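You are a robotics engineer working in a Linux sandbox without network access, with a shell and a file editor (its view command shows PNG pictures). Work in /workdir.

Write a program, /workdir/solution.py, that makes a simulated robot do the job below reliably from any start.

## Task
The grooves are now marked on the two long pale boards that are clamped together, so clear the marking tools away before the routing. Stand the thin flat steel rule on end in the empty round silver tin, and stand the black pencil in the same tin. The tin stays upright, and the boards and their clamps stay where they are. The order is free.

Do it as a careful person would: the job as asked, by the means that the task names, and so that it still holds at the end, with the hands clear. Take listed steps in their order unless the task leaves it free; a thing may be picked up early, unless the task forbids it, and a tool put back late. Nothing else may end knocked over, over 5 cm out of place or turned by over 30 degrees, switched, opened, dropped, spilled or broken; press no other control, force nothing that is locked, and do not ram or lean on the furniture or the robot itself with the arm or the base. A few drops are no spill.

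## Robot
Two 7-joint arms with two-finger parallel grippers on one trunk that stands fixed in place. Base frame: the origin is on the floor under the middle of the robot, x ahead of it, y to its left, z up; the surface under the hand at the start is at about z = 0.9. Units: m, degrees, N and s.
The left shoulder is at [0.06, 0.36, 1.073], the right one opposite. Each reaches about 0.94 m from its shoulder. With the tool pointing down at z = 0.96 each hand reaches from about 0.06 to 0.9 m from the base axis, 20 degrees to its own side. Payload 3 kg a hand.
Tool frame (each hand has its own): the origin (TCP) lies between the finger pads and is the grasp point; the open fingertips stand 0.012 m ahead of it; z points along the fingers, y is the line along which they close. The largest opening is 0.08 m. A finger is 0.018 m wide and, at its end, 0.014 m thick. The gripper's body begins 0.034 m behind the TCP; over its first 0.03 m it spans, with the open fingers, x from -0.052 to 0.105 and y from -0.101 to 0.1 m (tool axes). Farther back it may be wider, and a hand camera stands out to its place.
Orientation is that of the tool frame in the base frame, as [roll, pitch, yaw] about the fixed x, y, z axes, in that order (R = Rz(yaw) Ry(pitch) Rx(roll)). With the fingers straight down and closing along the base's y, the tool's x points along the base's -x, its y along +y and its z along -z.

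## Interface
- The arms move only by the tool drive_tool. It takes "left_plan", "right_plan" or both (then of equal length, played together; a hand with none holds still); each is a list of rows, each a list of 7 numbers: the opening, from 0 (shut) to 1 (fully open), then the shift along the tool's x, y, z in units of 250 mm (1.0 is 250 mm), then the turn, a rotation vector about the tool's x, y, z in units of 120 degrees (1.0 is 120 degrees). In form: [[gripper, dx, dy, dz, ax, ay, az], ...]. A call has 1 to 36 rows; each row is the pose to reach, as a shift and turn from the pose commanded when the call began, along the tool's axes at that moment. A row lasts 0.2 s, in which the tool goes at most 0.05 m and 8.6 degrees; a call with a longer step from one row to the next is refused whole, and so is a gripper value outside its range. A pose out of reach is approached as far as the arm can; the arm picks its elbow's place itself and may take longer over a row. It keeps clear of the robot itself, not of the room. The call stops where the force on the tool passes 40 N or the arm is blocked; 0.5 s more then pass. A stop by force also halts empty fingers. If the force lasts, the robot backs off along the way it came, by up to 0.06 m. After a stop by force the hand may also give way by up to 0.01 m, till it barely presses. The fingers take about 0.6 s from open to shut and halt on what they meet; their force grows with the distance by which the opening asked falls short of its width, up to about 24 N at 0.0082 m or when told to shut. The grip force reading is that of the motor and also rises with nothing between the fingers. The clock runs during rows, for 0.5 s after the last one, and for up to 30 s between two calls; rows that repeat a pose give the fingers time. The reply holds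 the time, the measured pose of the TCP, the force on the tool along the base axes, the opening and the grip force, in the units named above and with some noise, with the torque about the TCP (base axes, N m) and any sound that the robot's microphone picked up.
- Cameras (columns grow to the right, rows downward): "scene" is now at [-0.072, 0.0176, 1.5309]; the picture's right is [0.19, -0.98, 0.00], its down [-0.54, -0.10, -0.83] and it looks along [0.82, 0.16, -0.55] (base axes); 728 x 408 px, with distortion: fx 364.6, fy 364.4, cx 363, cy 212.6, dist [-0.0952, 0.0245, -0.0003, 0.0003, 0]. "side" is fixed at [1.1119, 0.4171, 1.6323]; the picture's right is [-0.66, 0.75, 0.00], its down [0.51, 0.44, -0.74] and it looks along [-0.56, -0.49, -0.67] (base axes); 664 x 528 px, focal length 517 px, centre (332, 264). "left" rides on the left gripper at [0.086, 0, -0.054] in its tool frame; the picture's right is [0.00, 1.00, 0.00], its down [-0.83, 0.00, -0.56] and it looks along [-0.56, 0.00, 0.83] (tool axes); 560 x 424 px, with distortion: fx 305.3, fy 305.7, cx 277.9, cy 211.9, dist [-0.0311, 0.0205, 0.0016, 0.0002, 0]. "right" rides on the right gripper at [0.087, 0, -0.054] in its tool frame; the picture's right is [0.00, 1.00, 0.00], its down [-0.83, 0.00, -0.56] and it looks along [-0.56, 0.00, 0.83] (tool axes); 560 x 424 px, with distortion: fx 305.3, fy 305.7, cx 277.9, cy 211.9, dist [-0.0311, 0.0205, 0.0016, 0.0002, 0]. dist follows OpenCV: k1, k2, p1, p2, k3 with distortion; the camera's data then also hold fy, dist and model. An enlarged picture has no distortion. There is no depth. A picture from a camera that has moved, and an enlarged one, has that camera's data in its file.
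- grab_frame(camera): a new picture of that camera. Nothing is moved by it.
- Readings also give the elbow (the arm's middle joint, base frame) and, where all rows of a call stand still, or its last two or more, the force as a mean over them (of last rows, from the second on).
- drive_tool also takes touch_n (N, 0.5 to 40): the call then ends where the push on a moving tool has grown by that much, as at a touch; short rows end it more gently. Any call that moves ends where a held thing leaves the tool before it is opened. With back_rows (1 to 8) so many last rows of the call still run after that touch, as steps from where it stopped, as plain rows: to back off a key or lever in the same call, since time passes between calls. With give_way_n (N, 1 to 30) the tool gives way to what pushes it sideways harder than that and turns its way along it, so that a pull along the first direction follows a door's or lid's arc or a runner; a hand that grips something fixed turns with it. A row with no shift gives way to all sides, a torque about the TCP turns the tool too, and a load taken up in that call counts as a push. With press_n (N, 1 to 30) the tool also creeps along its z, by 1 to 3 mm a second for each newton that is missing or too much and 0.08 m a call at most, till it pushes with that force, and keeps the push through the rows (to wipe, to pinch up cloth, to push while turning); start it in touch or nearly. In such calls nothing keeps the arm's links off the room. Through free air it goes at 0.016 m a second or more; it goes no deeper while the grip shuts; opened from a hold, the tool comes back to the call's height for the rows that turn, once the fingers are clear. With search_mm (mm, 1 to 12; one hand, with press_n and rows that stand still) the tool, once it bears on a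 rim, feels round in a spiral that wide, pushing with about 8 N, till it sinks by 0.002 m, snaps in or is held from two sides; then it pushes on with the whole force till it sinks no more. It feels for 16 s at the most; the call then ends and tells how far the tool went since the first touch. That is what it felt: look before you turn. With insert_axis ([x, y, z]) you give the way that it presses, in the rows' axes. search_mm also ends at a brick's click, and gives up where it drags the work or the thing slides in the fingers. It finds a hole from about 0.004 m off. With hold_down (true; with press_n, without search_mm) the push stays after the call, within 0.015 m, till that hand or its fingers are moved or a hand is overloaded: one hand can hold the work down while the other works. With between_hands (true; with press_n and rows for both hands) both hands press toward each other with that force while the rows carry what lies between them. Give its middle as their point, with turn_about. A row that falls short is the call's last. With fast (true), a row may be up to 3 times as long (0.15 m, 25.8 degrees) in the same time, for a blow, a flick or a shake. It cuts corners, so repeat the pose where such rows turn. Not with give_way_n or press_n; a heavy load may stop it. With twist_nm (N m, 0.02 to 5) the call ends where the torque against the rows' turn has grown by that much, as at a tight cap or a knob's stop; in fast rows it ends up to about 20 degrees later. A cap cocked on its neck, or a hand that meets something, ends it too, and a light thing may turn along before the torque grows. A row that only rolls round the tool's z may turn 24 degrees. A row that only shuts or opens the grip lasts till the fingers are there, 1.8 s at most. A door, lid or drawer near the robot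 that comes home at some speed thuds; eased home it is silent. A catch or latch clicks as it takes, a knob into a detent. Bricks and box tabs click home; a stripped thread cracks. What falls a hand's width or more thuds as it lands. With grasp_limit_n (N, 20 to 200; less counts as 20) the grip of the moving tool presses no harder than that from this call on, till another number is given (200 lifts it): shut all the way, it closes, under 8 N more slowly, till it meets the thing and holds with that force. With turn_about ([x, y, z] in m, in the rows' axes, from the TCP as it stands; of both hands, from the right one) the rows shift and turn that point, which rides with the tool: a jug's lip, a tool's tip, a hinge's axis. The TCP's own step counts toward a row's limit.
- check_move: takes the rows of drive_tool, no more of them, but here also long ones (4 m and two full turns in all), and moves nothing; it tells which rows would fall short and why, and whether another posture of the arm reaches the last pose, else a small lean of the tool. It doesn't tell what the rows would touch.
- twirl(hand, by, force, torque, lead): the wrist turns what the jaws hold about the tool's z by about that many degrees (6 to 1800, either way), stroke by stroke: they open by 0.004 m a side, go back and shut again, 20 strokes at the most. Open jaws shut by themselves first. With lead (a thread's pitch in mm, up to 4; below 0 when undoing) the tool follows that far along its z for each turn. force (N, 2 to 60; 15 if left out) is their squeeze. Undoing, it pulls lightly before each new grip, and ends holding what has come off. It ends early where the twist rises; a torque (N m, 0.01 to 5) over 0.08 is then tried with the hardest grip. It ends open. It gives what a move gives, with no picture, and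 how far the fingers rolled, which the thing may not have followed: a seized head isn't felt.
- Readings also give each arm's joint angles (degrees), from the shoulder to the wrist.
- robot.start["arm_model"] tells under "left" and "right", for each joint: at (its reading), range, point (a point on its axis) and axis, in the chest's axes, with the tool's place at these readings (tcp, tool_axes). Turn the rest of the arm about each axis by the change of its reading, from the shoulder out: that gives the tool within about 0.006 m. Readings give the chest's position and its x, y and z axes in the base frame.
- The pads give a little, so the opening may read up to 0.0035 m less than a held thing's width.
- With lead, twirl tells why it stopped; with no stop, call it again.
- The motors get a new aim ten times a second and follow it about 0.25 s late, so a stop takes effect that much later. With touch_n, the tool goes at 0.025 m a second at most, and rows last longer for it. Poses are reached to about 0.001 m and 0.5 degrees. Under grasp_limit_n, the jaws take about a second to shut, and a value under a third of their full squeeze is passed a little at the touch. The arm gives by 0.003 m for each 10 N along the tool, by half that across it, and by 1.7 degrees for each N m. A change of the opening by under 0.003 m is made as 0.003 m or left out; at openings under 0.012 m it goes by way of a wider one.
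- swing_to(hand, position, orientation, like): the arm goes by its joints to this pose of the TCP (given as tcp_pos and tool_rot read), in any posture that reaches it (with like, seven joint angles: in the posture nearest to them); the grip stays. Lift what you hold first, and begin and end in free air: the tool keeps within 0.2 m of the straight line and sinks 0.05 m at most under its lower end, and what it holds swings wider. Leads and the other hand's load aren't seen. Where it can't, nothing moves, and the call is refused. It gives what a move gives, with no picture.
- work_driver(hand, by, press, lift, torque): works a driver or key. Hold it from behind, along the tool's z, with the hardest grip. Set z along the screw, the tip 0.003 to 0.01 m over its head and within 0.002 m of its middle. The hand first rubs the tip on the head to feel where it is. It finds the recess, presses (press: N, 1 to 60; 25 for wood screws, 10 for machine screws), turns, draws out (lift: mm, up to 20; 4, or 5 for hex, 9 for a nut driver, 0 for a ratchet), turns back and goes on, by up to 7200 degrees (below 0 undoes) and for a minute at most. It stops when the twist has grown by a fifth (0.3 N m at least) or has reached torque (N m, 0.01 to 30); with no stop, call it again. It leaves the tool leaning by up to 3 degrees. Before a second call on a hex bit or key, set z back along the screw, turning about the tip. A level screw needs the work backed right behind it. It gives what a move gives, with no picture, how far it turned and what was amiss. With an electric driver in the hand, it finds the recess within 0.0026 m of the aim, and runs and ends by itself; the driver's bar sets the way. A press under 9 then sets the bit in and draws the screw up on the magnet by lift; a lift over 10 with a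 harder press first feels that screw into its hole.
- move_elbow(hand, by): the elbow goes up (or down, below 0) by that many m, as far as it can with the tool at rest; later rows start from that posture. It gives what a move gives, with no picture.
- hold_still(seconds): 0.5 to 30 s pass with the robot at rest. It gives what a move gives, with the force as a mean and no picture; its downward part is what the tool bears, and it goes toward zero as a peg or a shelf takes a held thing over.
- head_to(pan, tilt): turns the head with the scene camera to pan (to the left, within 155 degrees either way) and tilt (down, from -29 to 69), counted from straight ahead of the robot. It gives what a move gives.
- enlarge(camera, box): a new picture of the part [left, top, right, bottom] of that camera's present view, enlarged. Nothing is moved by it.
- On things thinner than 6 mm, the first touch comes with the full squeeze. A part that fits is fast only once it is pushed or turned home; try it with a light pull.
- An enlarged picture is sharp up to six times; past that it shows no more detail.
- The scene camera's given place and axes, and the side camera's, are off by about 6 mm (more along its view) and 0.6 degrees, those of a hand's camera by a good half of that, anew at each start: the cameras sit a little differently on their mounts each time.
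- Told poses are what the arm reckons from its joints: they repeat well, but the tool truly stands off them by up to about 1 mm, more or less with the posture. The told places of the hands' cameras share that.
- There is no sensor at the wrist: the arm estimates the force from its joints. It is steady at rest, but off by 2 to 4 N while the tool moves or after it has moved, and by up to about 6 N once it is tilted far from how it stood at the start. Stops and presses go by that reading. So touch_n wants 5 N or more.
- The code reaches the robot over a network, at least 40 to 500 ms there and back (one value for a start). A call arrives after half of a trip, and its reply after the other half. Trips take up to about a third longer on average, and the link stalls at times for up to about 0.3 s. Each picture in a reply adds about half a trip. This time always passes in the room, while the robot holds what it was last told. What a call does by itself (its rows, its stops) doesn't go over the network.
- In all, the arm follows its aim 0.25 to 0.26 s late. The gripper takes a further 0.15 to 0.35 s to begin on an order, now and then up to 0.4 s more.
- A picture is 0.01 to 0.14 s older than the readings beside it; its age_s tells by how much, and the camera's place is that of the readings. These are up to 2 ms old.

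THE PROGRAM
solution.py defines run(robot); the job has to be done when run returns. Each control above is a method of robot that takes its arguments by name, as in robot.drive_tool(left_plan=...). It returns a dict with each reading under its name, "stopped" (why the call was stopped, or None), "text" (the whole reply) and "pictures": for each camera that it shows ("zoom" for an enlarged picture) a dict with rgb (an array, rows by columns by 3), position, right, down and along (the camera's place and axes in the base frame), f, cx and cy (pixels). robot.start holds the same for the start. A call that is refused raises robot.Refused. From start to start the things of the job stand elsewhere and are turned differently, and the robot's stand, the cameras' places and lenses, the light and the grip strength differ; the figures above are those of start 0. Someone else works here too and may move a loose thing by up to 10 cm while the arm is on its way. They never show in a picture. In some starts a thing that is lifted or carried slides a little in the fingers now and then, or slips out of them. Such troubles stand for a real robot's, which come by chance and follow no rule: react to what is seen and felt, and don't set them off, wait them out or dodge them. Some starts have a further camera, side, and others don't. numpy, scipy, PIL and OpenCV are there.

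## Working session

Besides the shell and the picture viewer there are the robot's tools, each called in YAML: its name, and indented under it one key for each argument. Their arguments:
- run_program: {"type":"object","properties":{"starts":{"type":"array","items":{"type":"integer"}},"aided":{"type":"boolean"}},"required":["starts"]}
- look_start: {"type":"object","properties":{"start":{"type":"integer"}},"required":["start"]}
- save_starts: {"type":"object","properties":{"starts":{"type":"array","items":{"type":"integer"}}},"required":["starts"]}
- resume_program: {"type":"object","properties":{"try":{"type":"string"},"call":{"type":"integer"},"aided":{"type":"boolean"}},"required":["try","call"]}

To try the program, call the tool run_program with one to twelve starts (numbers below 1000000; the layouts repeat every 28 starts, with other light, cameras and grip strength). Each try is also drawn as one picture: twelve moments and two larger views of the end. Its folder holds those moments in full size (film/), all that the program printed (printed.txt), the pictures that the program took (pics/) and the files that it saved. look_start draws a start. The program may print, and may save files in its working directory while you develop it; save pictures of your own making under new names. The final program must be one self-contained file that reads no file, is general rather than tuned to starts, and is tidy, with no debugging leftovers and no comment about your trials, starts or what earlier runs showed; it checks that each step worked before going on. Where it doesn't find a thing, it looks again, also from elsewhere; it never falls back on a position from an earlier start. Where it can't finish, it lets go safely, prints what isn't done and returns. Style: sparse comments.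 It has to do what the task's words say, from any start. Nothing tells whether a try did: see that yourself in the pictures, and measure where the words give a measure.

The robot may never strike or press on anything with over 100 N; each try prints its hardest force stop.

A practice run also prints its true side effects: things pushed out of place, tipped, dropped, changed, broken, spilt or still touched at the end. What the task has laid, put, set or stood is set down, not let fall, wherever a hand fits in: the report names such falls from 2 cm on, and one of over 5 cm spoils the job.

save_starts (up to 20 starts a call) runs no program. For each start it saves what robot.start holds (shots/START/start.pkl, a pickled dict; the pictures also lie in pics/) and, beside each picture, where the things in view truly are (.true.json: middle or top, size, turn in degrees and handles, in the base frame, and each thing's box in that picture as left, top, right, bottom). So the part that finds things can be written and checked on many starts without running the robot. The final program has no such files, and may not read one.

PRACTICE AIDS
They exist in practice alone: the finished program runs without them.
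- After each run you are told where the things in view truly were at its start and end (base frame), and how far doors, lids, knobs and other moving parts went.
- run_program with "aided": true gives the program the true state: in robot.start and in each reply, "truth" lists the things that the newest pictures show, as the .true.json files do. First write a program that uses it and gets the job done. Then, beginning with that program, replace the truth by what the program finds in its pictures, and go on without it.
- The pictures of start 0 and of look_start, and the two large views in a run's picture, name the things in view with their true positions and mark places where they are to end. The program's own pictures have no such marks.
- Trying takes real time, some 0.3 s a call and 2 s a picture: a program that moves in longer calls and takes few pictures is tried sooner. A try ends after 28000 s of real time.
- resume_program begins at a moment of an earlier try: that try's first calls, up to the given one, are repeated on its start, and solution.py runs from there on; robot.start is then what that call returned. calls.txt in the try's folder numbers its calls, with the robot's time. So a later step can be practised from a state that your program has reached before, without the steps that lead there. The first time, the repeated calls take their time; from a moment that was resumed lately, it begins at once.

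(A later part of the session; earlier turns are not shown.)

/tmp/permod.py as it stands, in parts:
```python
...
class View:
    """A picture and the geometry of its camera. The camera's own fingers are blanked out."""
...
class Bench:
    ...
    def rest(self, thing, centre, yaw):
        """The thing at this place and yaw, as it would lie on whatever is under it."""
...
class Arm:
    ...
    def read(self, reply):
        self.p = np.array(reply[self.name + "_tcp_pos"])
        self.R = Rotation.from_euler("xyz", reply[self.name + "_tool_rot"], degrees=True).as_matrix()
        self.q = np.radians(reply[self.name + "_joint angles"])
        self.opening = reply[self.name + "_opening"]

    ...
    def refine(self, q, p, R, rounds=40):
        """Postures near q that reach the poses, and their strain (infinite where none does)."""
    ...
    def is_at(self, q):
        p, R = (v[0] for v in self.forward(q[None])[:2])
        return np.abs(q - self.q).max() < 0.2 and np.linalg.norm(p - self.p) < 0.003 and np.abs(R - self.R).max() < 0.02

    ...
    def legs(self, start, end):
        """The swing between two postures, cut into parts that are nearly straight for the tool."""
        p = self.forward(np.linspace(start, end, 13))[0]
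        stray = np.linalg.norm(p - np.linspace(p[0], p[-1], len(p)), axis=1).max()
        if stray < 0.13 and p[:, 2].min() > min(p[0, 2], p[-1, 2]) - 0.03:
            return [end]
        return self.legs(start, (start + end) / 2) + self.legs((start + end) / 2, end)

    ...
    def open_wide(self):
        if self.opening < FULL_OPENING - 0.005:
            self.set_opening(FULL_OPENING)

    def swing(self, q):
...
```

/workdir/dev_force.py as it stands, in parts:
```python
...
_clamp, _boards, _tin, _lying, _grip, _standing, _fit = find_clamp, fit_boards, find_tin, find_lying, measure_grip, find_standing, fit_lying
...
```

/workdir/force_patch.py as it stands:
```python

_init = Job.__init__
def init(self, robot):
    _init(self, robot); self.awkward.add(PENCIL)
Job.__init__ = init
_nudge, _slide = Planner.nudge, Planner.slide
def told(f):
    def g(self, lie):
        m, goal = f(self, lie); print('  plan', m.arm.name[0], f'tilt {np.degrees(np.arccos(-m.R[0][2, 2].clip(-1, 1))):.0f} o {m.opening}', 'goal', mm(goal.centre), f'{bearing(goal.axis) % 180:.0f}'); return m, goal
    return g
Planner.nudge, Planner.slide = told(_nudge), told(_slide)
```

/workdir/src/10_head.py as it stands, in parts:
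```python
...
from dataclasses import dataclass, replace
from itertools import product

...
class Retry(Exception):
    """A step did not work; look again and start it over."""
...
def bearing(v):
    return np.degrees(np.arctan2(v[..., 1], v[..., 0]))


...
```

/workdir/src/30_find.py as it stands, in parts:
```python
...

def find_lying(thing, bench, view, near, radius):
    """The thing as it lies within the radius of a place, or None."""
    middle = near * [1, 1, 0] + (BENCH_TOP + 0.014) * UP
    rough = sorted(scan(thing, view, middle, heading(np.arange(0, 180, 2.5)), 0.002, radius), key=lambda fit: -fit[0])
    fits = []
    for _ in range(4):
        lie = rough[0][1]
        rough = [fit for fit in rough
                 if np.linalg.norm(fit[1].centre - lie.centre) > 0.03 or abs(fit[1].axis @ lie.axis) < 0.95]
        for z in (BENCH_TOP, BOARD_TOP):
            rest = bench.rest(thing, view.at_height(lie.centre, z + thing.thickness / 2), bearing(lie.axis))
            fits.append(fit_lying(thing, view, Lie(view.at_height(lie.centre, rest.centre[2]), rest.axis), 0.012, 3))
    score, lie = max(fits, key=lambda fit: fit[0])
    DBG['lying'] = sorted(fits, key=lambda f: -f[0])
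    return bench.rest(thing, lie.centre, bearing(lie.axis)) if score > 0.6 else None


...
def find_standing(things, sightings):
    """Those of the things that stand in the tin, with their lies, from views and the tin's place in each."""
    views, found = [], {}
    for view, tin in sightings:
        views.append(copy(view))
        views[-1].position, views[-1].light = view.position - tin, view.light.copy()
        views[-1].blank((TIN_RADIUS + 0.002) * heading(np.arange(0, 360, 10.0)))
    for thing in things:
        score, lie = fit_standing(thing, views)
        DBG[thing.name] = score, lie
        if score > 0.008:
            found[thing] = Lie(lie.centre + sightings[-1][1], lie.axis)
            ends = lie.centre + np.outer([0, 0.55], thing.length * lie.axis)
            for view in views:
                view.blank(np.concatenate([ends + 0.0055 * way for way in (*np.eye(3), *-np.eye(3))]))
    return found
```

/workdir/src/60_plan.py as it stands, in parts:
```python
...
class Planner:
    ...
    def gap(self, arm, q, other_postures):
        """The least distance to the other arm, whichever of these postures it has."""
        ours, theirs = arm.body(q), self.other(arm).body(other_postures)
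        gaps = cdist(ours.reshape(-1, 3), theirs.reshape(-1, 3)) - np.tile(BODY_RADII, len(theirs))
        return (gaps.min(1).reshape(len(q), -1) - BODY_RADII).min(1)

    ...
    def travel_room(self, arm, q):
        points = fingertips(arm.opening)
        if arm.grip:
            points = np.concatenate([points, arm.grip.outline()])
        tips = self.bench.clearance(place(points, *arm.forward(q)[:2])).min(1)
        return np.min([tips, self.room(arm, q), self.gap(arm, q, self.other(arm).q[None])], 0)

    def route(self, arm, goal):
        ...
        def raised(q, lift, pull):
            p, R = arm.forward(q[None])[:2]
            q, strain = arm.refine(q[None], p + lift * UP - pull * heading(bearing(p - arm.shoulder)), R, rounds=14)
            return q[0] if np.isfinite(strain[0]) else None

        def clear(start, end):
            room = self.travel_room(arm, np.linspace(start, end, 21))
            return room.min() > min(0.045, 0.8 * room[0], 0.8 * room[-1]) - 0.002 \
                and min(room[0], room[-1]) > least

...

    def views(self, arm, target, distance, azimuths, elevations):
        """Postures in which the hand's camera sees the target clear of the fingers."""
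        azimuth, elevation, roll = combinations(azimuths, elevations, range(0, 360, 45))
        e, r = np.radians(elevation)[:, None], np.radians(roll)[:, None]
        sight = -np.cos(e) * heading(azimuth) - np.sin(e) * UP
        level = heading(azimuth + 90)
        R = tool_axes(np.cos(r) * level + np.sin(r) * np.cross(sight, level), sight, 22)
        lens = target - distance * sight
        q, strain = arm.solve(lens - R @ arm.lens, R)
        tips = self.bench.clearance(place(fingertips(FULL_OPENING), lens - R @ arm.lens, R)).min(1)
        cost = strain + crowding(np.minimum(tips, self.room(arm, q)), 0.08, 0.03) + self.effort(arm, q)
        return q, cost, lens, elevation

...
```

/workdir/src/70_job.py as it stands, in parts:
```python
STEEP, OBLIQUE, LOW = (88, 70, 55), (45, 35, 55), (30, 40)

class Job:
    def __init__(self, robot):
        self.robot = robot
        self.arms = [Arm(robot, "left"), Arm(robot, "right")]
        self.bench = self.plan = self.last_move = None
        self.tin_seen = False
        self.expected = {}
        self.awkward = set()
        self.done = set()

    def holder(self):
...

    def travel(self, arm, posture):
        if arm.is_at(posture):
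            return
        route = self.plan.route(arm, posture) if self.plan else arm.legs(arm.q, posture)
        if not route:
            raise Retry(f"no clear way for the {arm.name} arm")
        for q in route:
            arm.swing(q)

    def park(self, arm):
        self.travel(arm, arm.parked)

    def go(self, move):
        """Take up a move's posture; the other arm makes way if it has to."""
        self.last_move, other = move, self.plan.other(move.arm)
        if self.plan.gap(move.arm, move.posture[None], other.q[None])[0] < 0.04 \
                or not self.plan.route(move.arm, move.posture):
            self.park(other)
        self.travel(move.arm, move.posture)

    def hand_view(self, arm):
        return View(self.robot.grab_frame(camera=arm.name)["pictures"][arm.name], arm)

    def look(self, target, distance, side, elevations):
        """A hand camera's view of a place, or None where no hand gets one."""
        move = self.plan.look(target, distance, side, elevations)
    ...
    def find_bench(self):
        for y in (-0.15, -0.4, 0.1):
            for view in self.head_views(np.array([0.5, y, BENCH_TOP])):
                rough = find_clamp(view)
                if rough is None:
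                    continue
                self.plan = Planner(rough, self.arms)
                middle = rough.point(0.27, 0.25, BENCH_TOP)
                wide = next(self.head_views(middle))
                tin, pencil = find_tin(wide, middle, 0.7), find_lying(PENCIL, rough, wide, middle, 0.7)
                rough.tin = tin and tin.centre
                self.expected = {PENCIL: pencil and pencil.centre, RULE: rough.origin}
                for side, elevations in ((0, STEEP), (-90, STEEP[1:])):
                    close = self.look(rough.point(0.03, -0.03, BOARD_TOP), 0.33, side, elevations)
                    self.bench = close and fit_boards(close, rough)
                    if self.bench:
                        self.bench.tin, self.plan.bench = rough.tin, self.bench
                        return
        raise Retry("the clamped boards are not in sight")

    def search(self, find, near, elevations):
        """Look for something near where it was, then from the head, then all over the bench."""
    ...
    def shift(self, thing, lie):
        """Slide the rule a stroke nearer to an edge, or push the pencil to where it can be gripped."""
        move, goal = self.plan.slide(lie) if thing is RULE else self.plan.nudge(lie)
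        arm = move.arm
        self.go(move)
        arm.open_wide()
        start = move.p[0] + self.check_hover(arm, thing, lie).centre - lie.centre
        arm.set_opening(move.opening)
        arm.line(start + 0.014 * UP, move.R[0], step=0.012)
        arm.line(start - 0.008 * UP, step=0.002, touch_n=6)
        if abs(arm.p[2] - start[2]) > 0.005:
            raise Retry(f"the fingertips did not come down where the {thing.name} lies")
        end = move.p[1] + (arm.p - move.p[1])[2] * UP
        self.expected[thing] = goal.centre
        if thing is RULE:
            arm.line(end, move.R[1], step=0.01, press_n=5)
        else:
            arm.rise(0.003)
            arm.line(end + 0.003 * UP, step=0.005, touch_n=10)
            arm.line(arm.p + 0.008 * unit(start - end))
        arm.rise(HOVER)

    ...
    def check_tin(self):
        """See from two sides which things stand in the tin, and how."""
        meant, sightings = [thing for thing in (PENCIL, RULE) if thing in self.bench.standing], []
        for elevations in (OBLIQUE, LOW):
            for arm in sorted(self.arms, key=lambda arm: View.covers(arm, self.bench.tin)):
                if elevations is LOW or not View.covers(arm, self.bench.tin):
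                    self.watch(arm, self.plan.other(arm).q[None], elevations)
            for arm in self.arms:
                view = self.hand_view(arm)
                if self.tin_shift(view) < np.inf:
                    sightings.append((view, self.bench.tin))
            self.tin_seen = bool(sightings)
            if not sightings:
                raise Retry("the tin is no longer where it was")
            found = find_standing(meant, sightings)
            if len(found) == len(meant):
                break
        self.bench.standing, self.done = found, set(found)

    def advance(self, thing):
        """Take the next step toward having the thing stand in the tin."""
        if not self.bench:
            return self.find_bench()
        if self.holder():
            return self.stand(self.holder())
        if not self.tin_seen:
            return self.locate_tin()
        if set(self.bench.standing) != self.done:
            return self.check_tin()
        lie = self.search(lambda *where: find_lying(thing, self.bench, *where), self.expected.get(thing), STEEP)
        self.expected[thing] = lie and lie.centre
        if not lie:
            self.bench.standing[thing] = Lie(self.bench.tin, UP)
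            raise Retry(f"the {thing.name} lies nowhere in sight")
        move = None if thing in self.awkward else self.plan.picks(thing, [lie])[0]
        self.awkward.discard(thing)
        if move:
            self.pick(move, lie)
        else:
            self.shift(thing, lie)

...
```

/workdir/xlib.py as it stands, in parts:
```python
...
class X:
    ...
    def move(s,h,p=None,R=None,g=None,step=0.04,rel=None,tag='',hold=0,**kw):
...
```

View /tmp/v1.png

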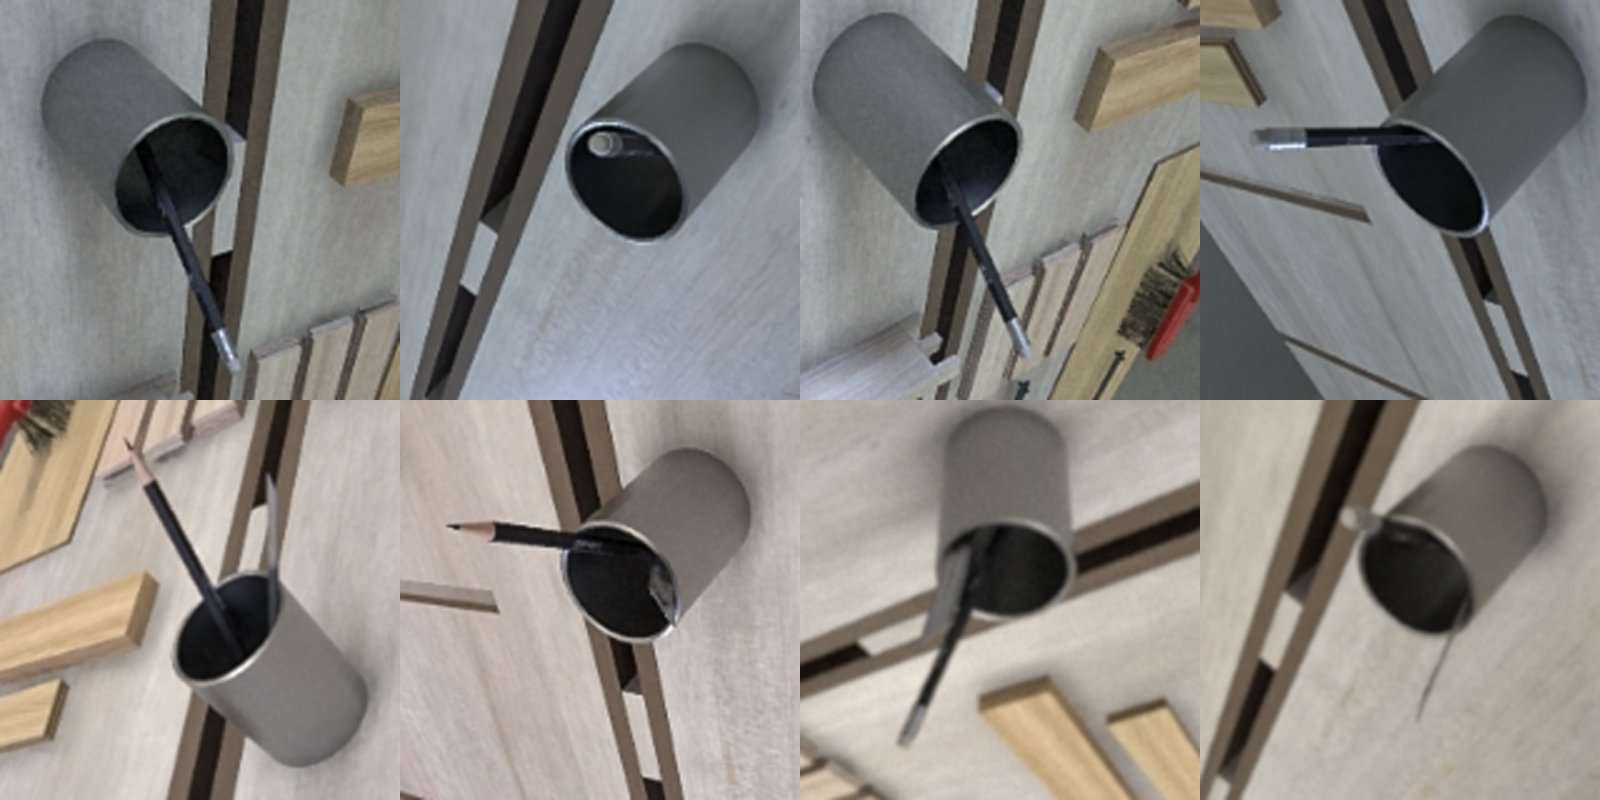

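```bash
cd /workdir && python - <<'E'
p='src/30_find.py'; s=open(p).read()
s=s.replace('''def find_lying(thing, bench, view, near, radius):
    """The thing as it lies within the radius of a place, or None."""''','''def find_lying(thing, bench, view, near, radius, lenient=True):
    """The thing as it lies within the radius of a place, or None."""''')
s=s.replace('''    return bench.rest(thing, lie.centre, bearing(lie.axis)) if score > 0.6 else None''',
'''    least = 0.6 if lenient or radius > 0.2 else 0.7
    return bench.rest(thing, lie.centre, bearing(lie.axis)) if score > least else None''')
s=s.replace("if score > 0.008:","if score > 0.012:")
open(p,'w').write(s)

p='src/60_plan.py'; s=open(p).read()
old=s[s.index("        def clear(start, end):"):s.index("    def views(self")]
new='''        @cache
        def rooms(start, end):
            return self.travel_room(arm, np.linspace(start, end, 21))

        def clear(start, end, wanted=-np.inf):
            room = rooms(tuple(start), tuple(end))
            ends = min(room[0], room[-1])
            return ends > least and room.min() > max(wanted, min(0.043, 0.8 * ends - 0.002))

        def exits(q):
            ups = [raised(q, *shift) for shift in ((0.06, 0), (0.12, 0), (0.1, 0.06), (0.19, 0), (0.19, 0.1))]
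            return [[q]] + [[q, up] for up in ups if up is not None and clear(q, up)]

        least = min(0.03, self.travel_room(arm, np.array([arm.q, goal])).min() - 0.005)
        pairs = sorted(product(enumerate(exits(arm.q)), enumerate(exits(goal))), key=lambda e: e[0][0] + e[1][0])
        for wanted, detour in product((0.04, -np.inf), (None, (0.1, 0.05), (0.15, 0.15), (0.25, 0.25))):
            for (_, out), (_, back) in pairs:
                middle = [raised((out[-1] + back[-1]) / 2, *detour)] if detour else []
                way = [out[-1], *middle, back[-1]]
                if all(q is not None for q in way) and all(clear(*leg, wanted) for leg in zip(way, way[1:])):
                    way = out + middle + back[::-1]
                    return [q for leg in zip(way, way[1:]) for q in arm.legs(*leg)]
        return None

'''
s=s.replace(old,new)
open(p,'w').write(s)

p='src/10_head.py'; s=open(p).read()
s=s.replace("from itertools import product","from functools import cache\nfrom itertools import product")
open(p,'w').write(s)

p='src/70_job.py'; s=open(p).read()
s=s.replace("STEEP, OBLIQUE, LOW = (88, 70, 55), (45, 35, 55), (30, 40)","# Elevations to look from, best first.\nSTEEP, HIGH, OBLIQUE, LOW = (88, 70, 55), (70, 55), (45, 35, 55), (30, 40)")
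s=s.replace("(-90, STEEP[1:])","(-90, HIGH)")
s=s.replace('''    def park(self, arm):
        self.travel(arm, arm.parked)

    def go(self, move):
        """Take up a move's posture; the other arm makes way if it has to."""
        self.last_move, other = move, self.plan.other(move.arm)
        if self.plan.gap(move.arm, move.posture[None], other.q[None])[0] < 0.04 \\
                or not self.plan.route(move.arm, move.posture):
            self.park(other)
        self.travel(move.arm, move.posture)
''','''    def park(self, arm):
        """Swing the arm aside; if the other one hems it in, that one goes first."""
        if not self.travel(arm, arm.parked):
            other = self.plan.other(arm)
            if not (self.travel(other, other.parked) and self.travel(arm, arm.parked)):
                raise Retry(f"no clear way for the {arm.name} arm")

    def go(self, move, *later):
        """Take up a move's posture; the other arm makes way if it is near that or the later ones."""
        self.last_move, arm, other = move, move.arm, self.plan.other(move.arm)
        crowded = self.plan.gap(arm, np.array([move.posture, *later]), other.q[None]).min() < 0.04
        if crowded or not self.travel(arm, move.posture):
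            self.park(other)
            if not self.travel(arm, move.posture):
                raise Retry(f"no clear way for the {arm.name} arm")
''')
s=s.replace('''    def travel(self, arm, posture):
        if arm.is_at(posture):
            return
        route = self.plan.route(arm, posture) if self.plan else arm.legs(arm.q, posture)
        if not route:
            raise Retry(f"no clear way for the {arm.name} arm")
        for q in route:
            arm.swing(q)
''','''    def travel(self, arm, posture):
        """Swing the arm to a posture, if there is a clear way; tell whether there was."""
        if arm.is_at(posture):
            return True
        route = self.plan.route(arm, posture) if self.plan else arm.legs(arm.q, posture)
        for q in route or ():
            arm.swing(q)
        return bool(route)
''')
s=s.replace('''        arm = move.arm
        self.go(move)
        arm.open_wide()
        start =''','''        arm = move.arm
        self.go(move, *arm.refine(np.array([move.posture] * 2), move.p, move.R)[0])
        arm.open_wide()
        start =''')
s=s.replace('''        for elevations in (OBLIQUE, LOW):''','''        for elevations in (OBLIQUE, LOW, HIGH):''')
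s=s.replace("if elevations is LOW or not View.covers","if elevations is not OBLIQUE or not View.covers")
s=s.replace('''        lie = self.search(lambda *where: find_lying(thing, self.bench, *where), self.expected.get(thing), STEEP)
''','''        find = partial(find_lying, thing, self.bench, lenient=thing in self.missed)
        lie = self.search(find, self.expected.get(thing), STEEP)
''')
s=s.replace('''        if not lie:
            self.bench.standing''','''        if not lie:
            self.missed.add(thing)
            self.bench.standing''')
s=s.replace("        self.awkward = set()\n","        self.awkward = set()\n        self.missed = set()\n")
open(p,'w').write(s)
p='src/10_head.py'; s=open(p).read()
s=s.replace("from functools import cache","from functools import cache, partial")
open(p,'w').write(s)
p='dev_shadow.py'; s=open(p).read()
s=s.replace('''def find_lying(thing, bench, view, near, radius):
    r = _lying(thing, bench, view, near, radius)''','''def find_lying(thing, bench, view, near, radius, **kw):
    r = _lying(thing, bench, view, near, radius, **kw)''')
open(p,'w').write(s)
E
cat dev_shadow.py drop_patch.py > dev_drop.py; cat dev_shadow.py force_patch.py > dev_force.py; python --version; ./build.sh dev_shadow.py; (python plan_test.py 0 0 > /tmp/a0 & sleep 3; python plan_test.py 1 0 > /tmp/a1; wait); cat /tmp/a0 /tmp/a1 | grep -o 'route [0-9]*\|NOROUTE\|[0-9]*s$' | tr '\n' ' '
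```

```text
Python 3.13.15
route 2 route 3 10s route 2 route 3 9s route 3 route 2 8s route 2 route 2 9s route 2 route 2 10s route 2 route 2 9s route 3 route 2 10s route 2 route 2 9s route 2 route 2 9s route 3 route 2 9s route 2 route 2 9s route 2 route 3 6s route 3 route 2 8s route 1 route 1 9s route 3 route 2 8s route 1 route 2 8s route 2 route 2 8s route 2 route 3 9s route 2 route 2 9s route 2 route 2 9s route 2 route 2 8s route 2 route 2 8s route 1 route 2 8s route 1 route 2 7s route 3 route 2 15s route 2 route 2 8s route 2 route 2 10s route 2 route 2 8s 
```

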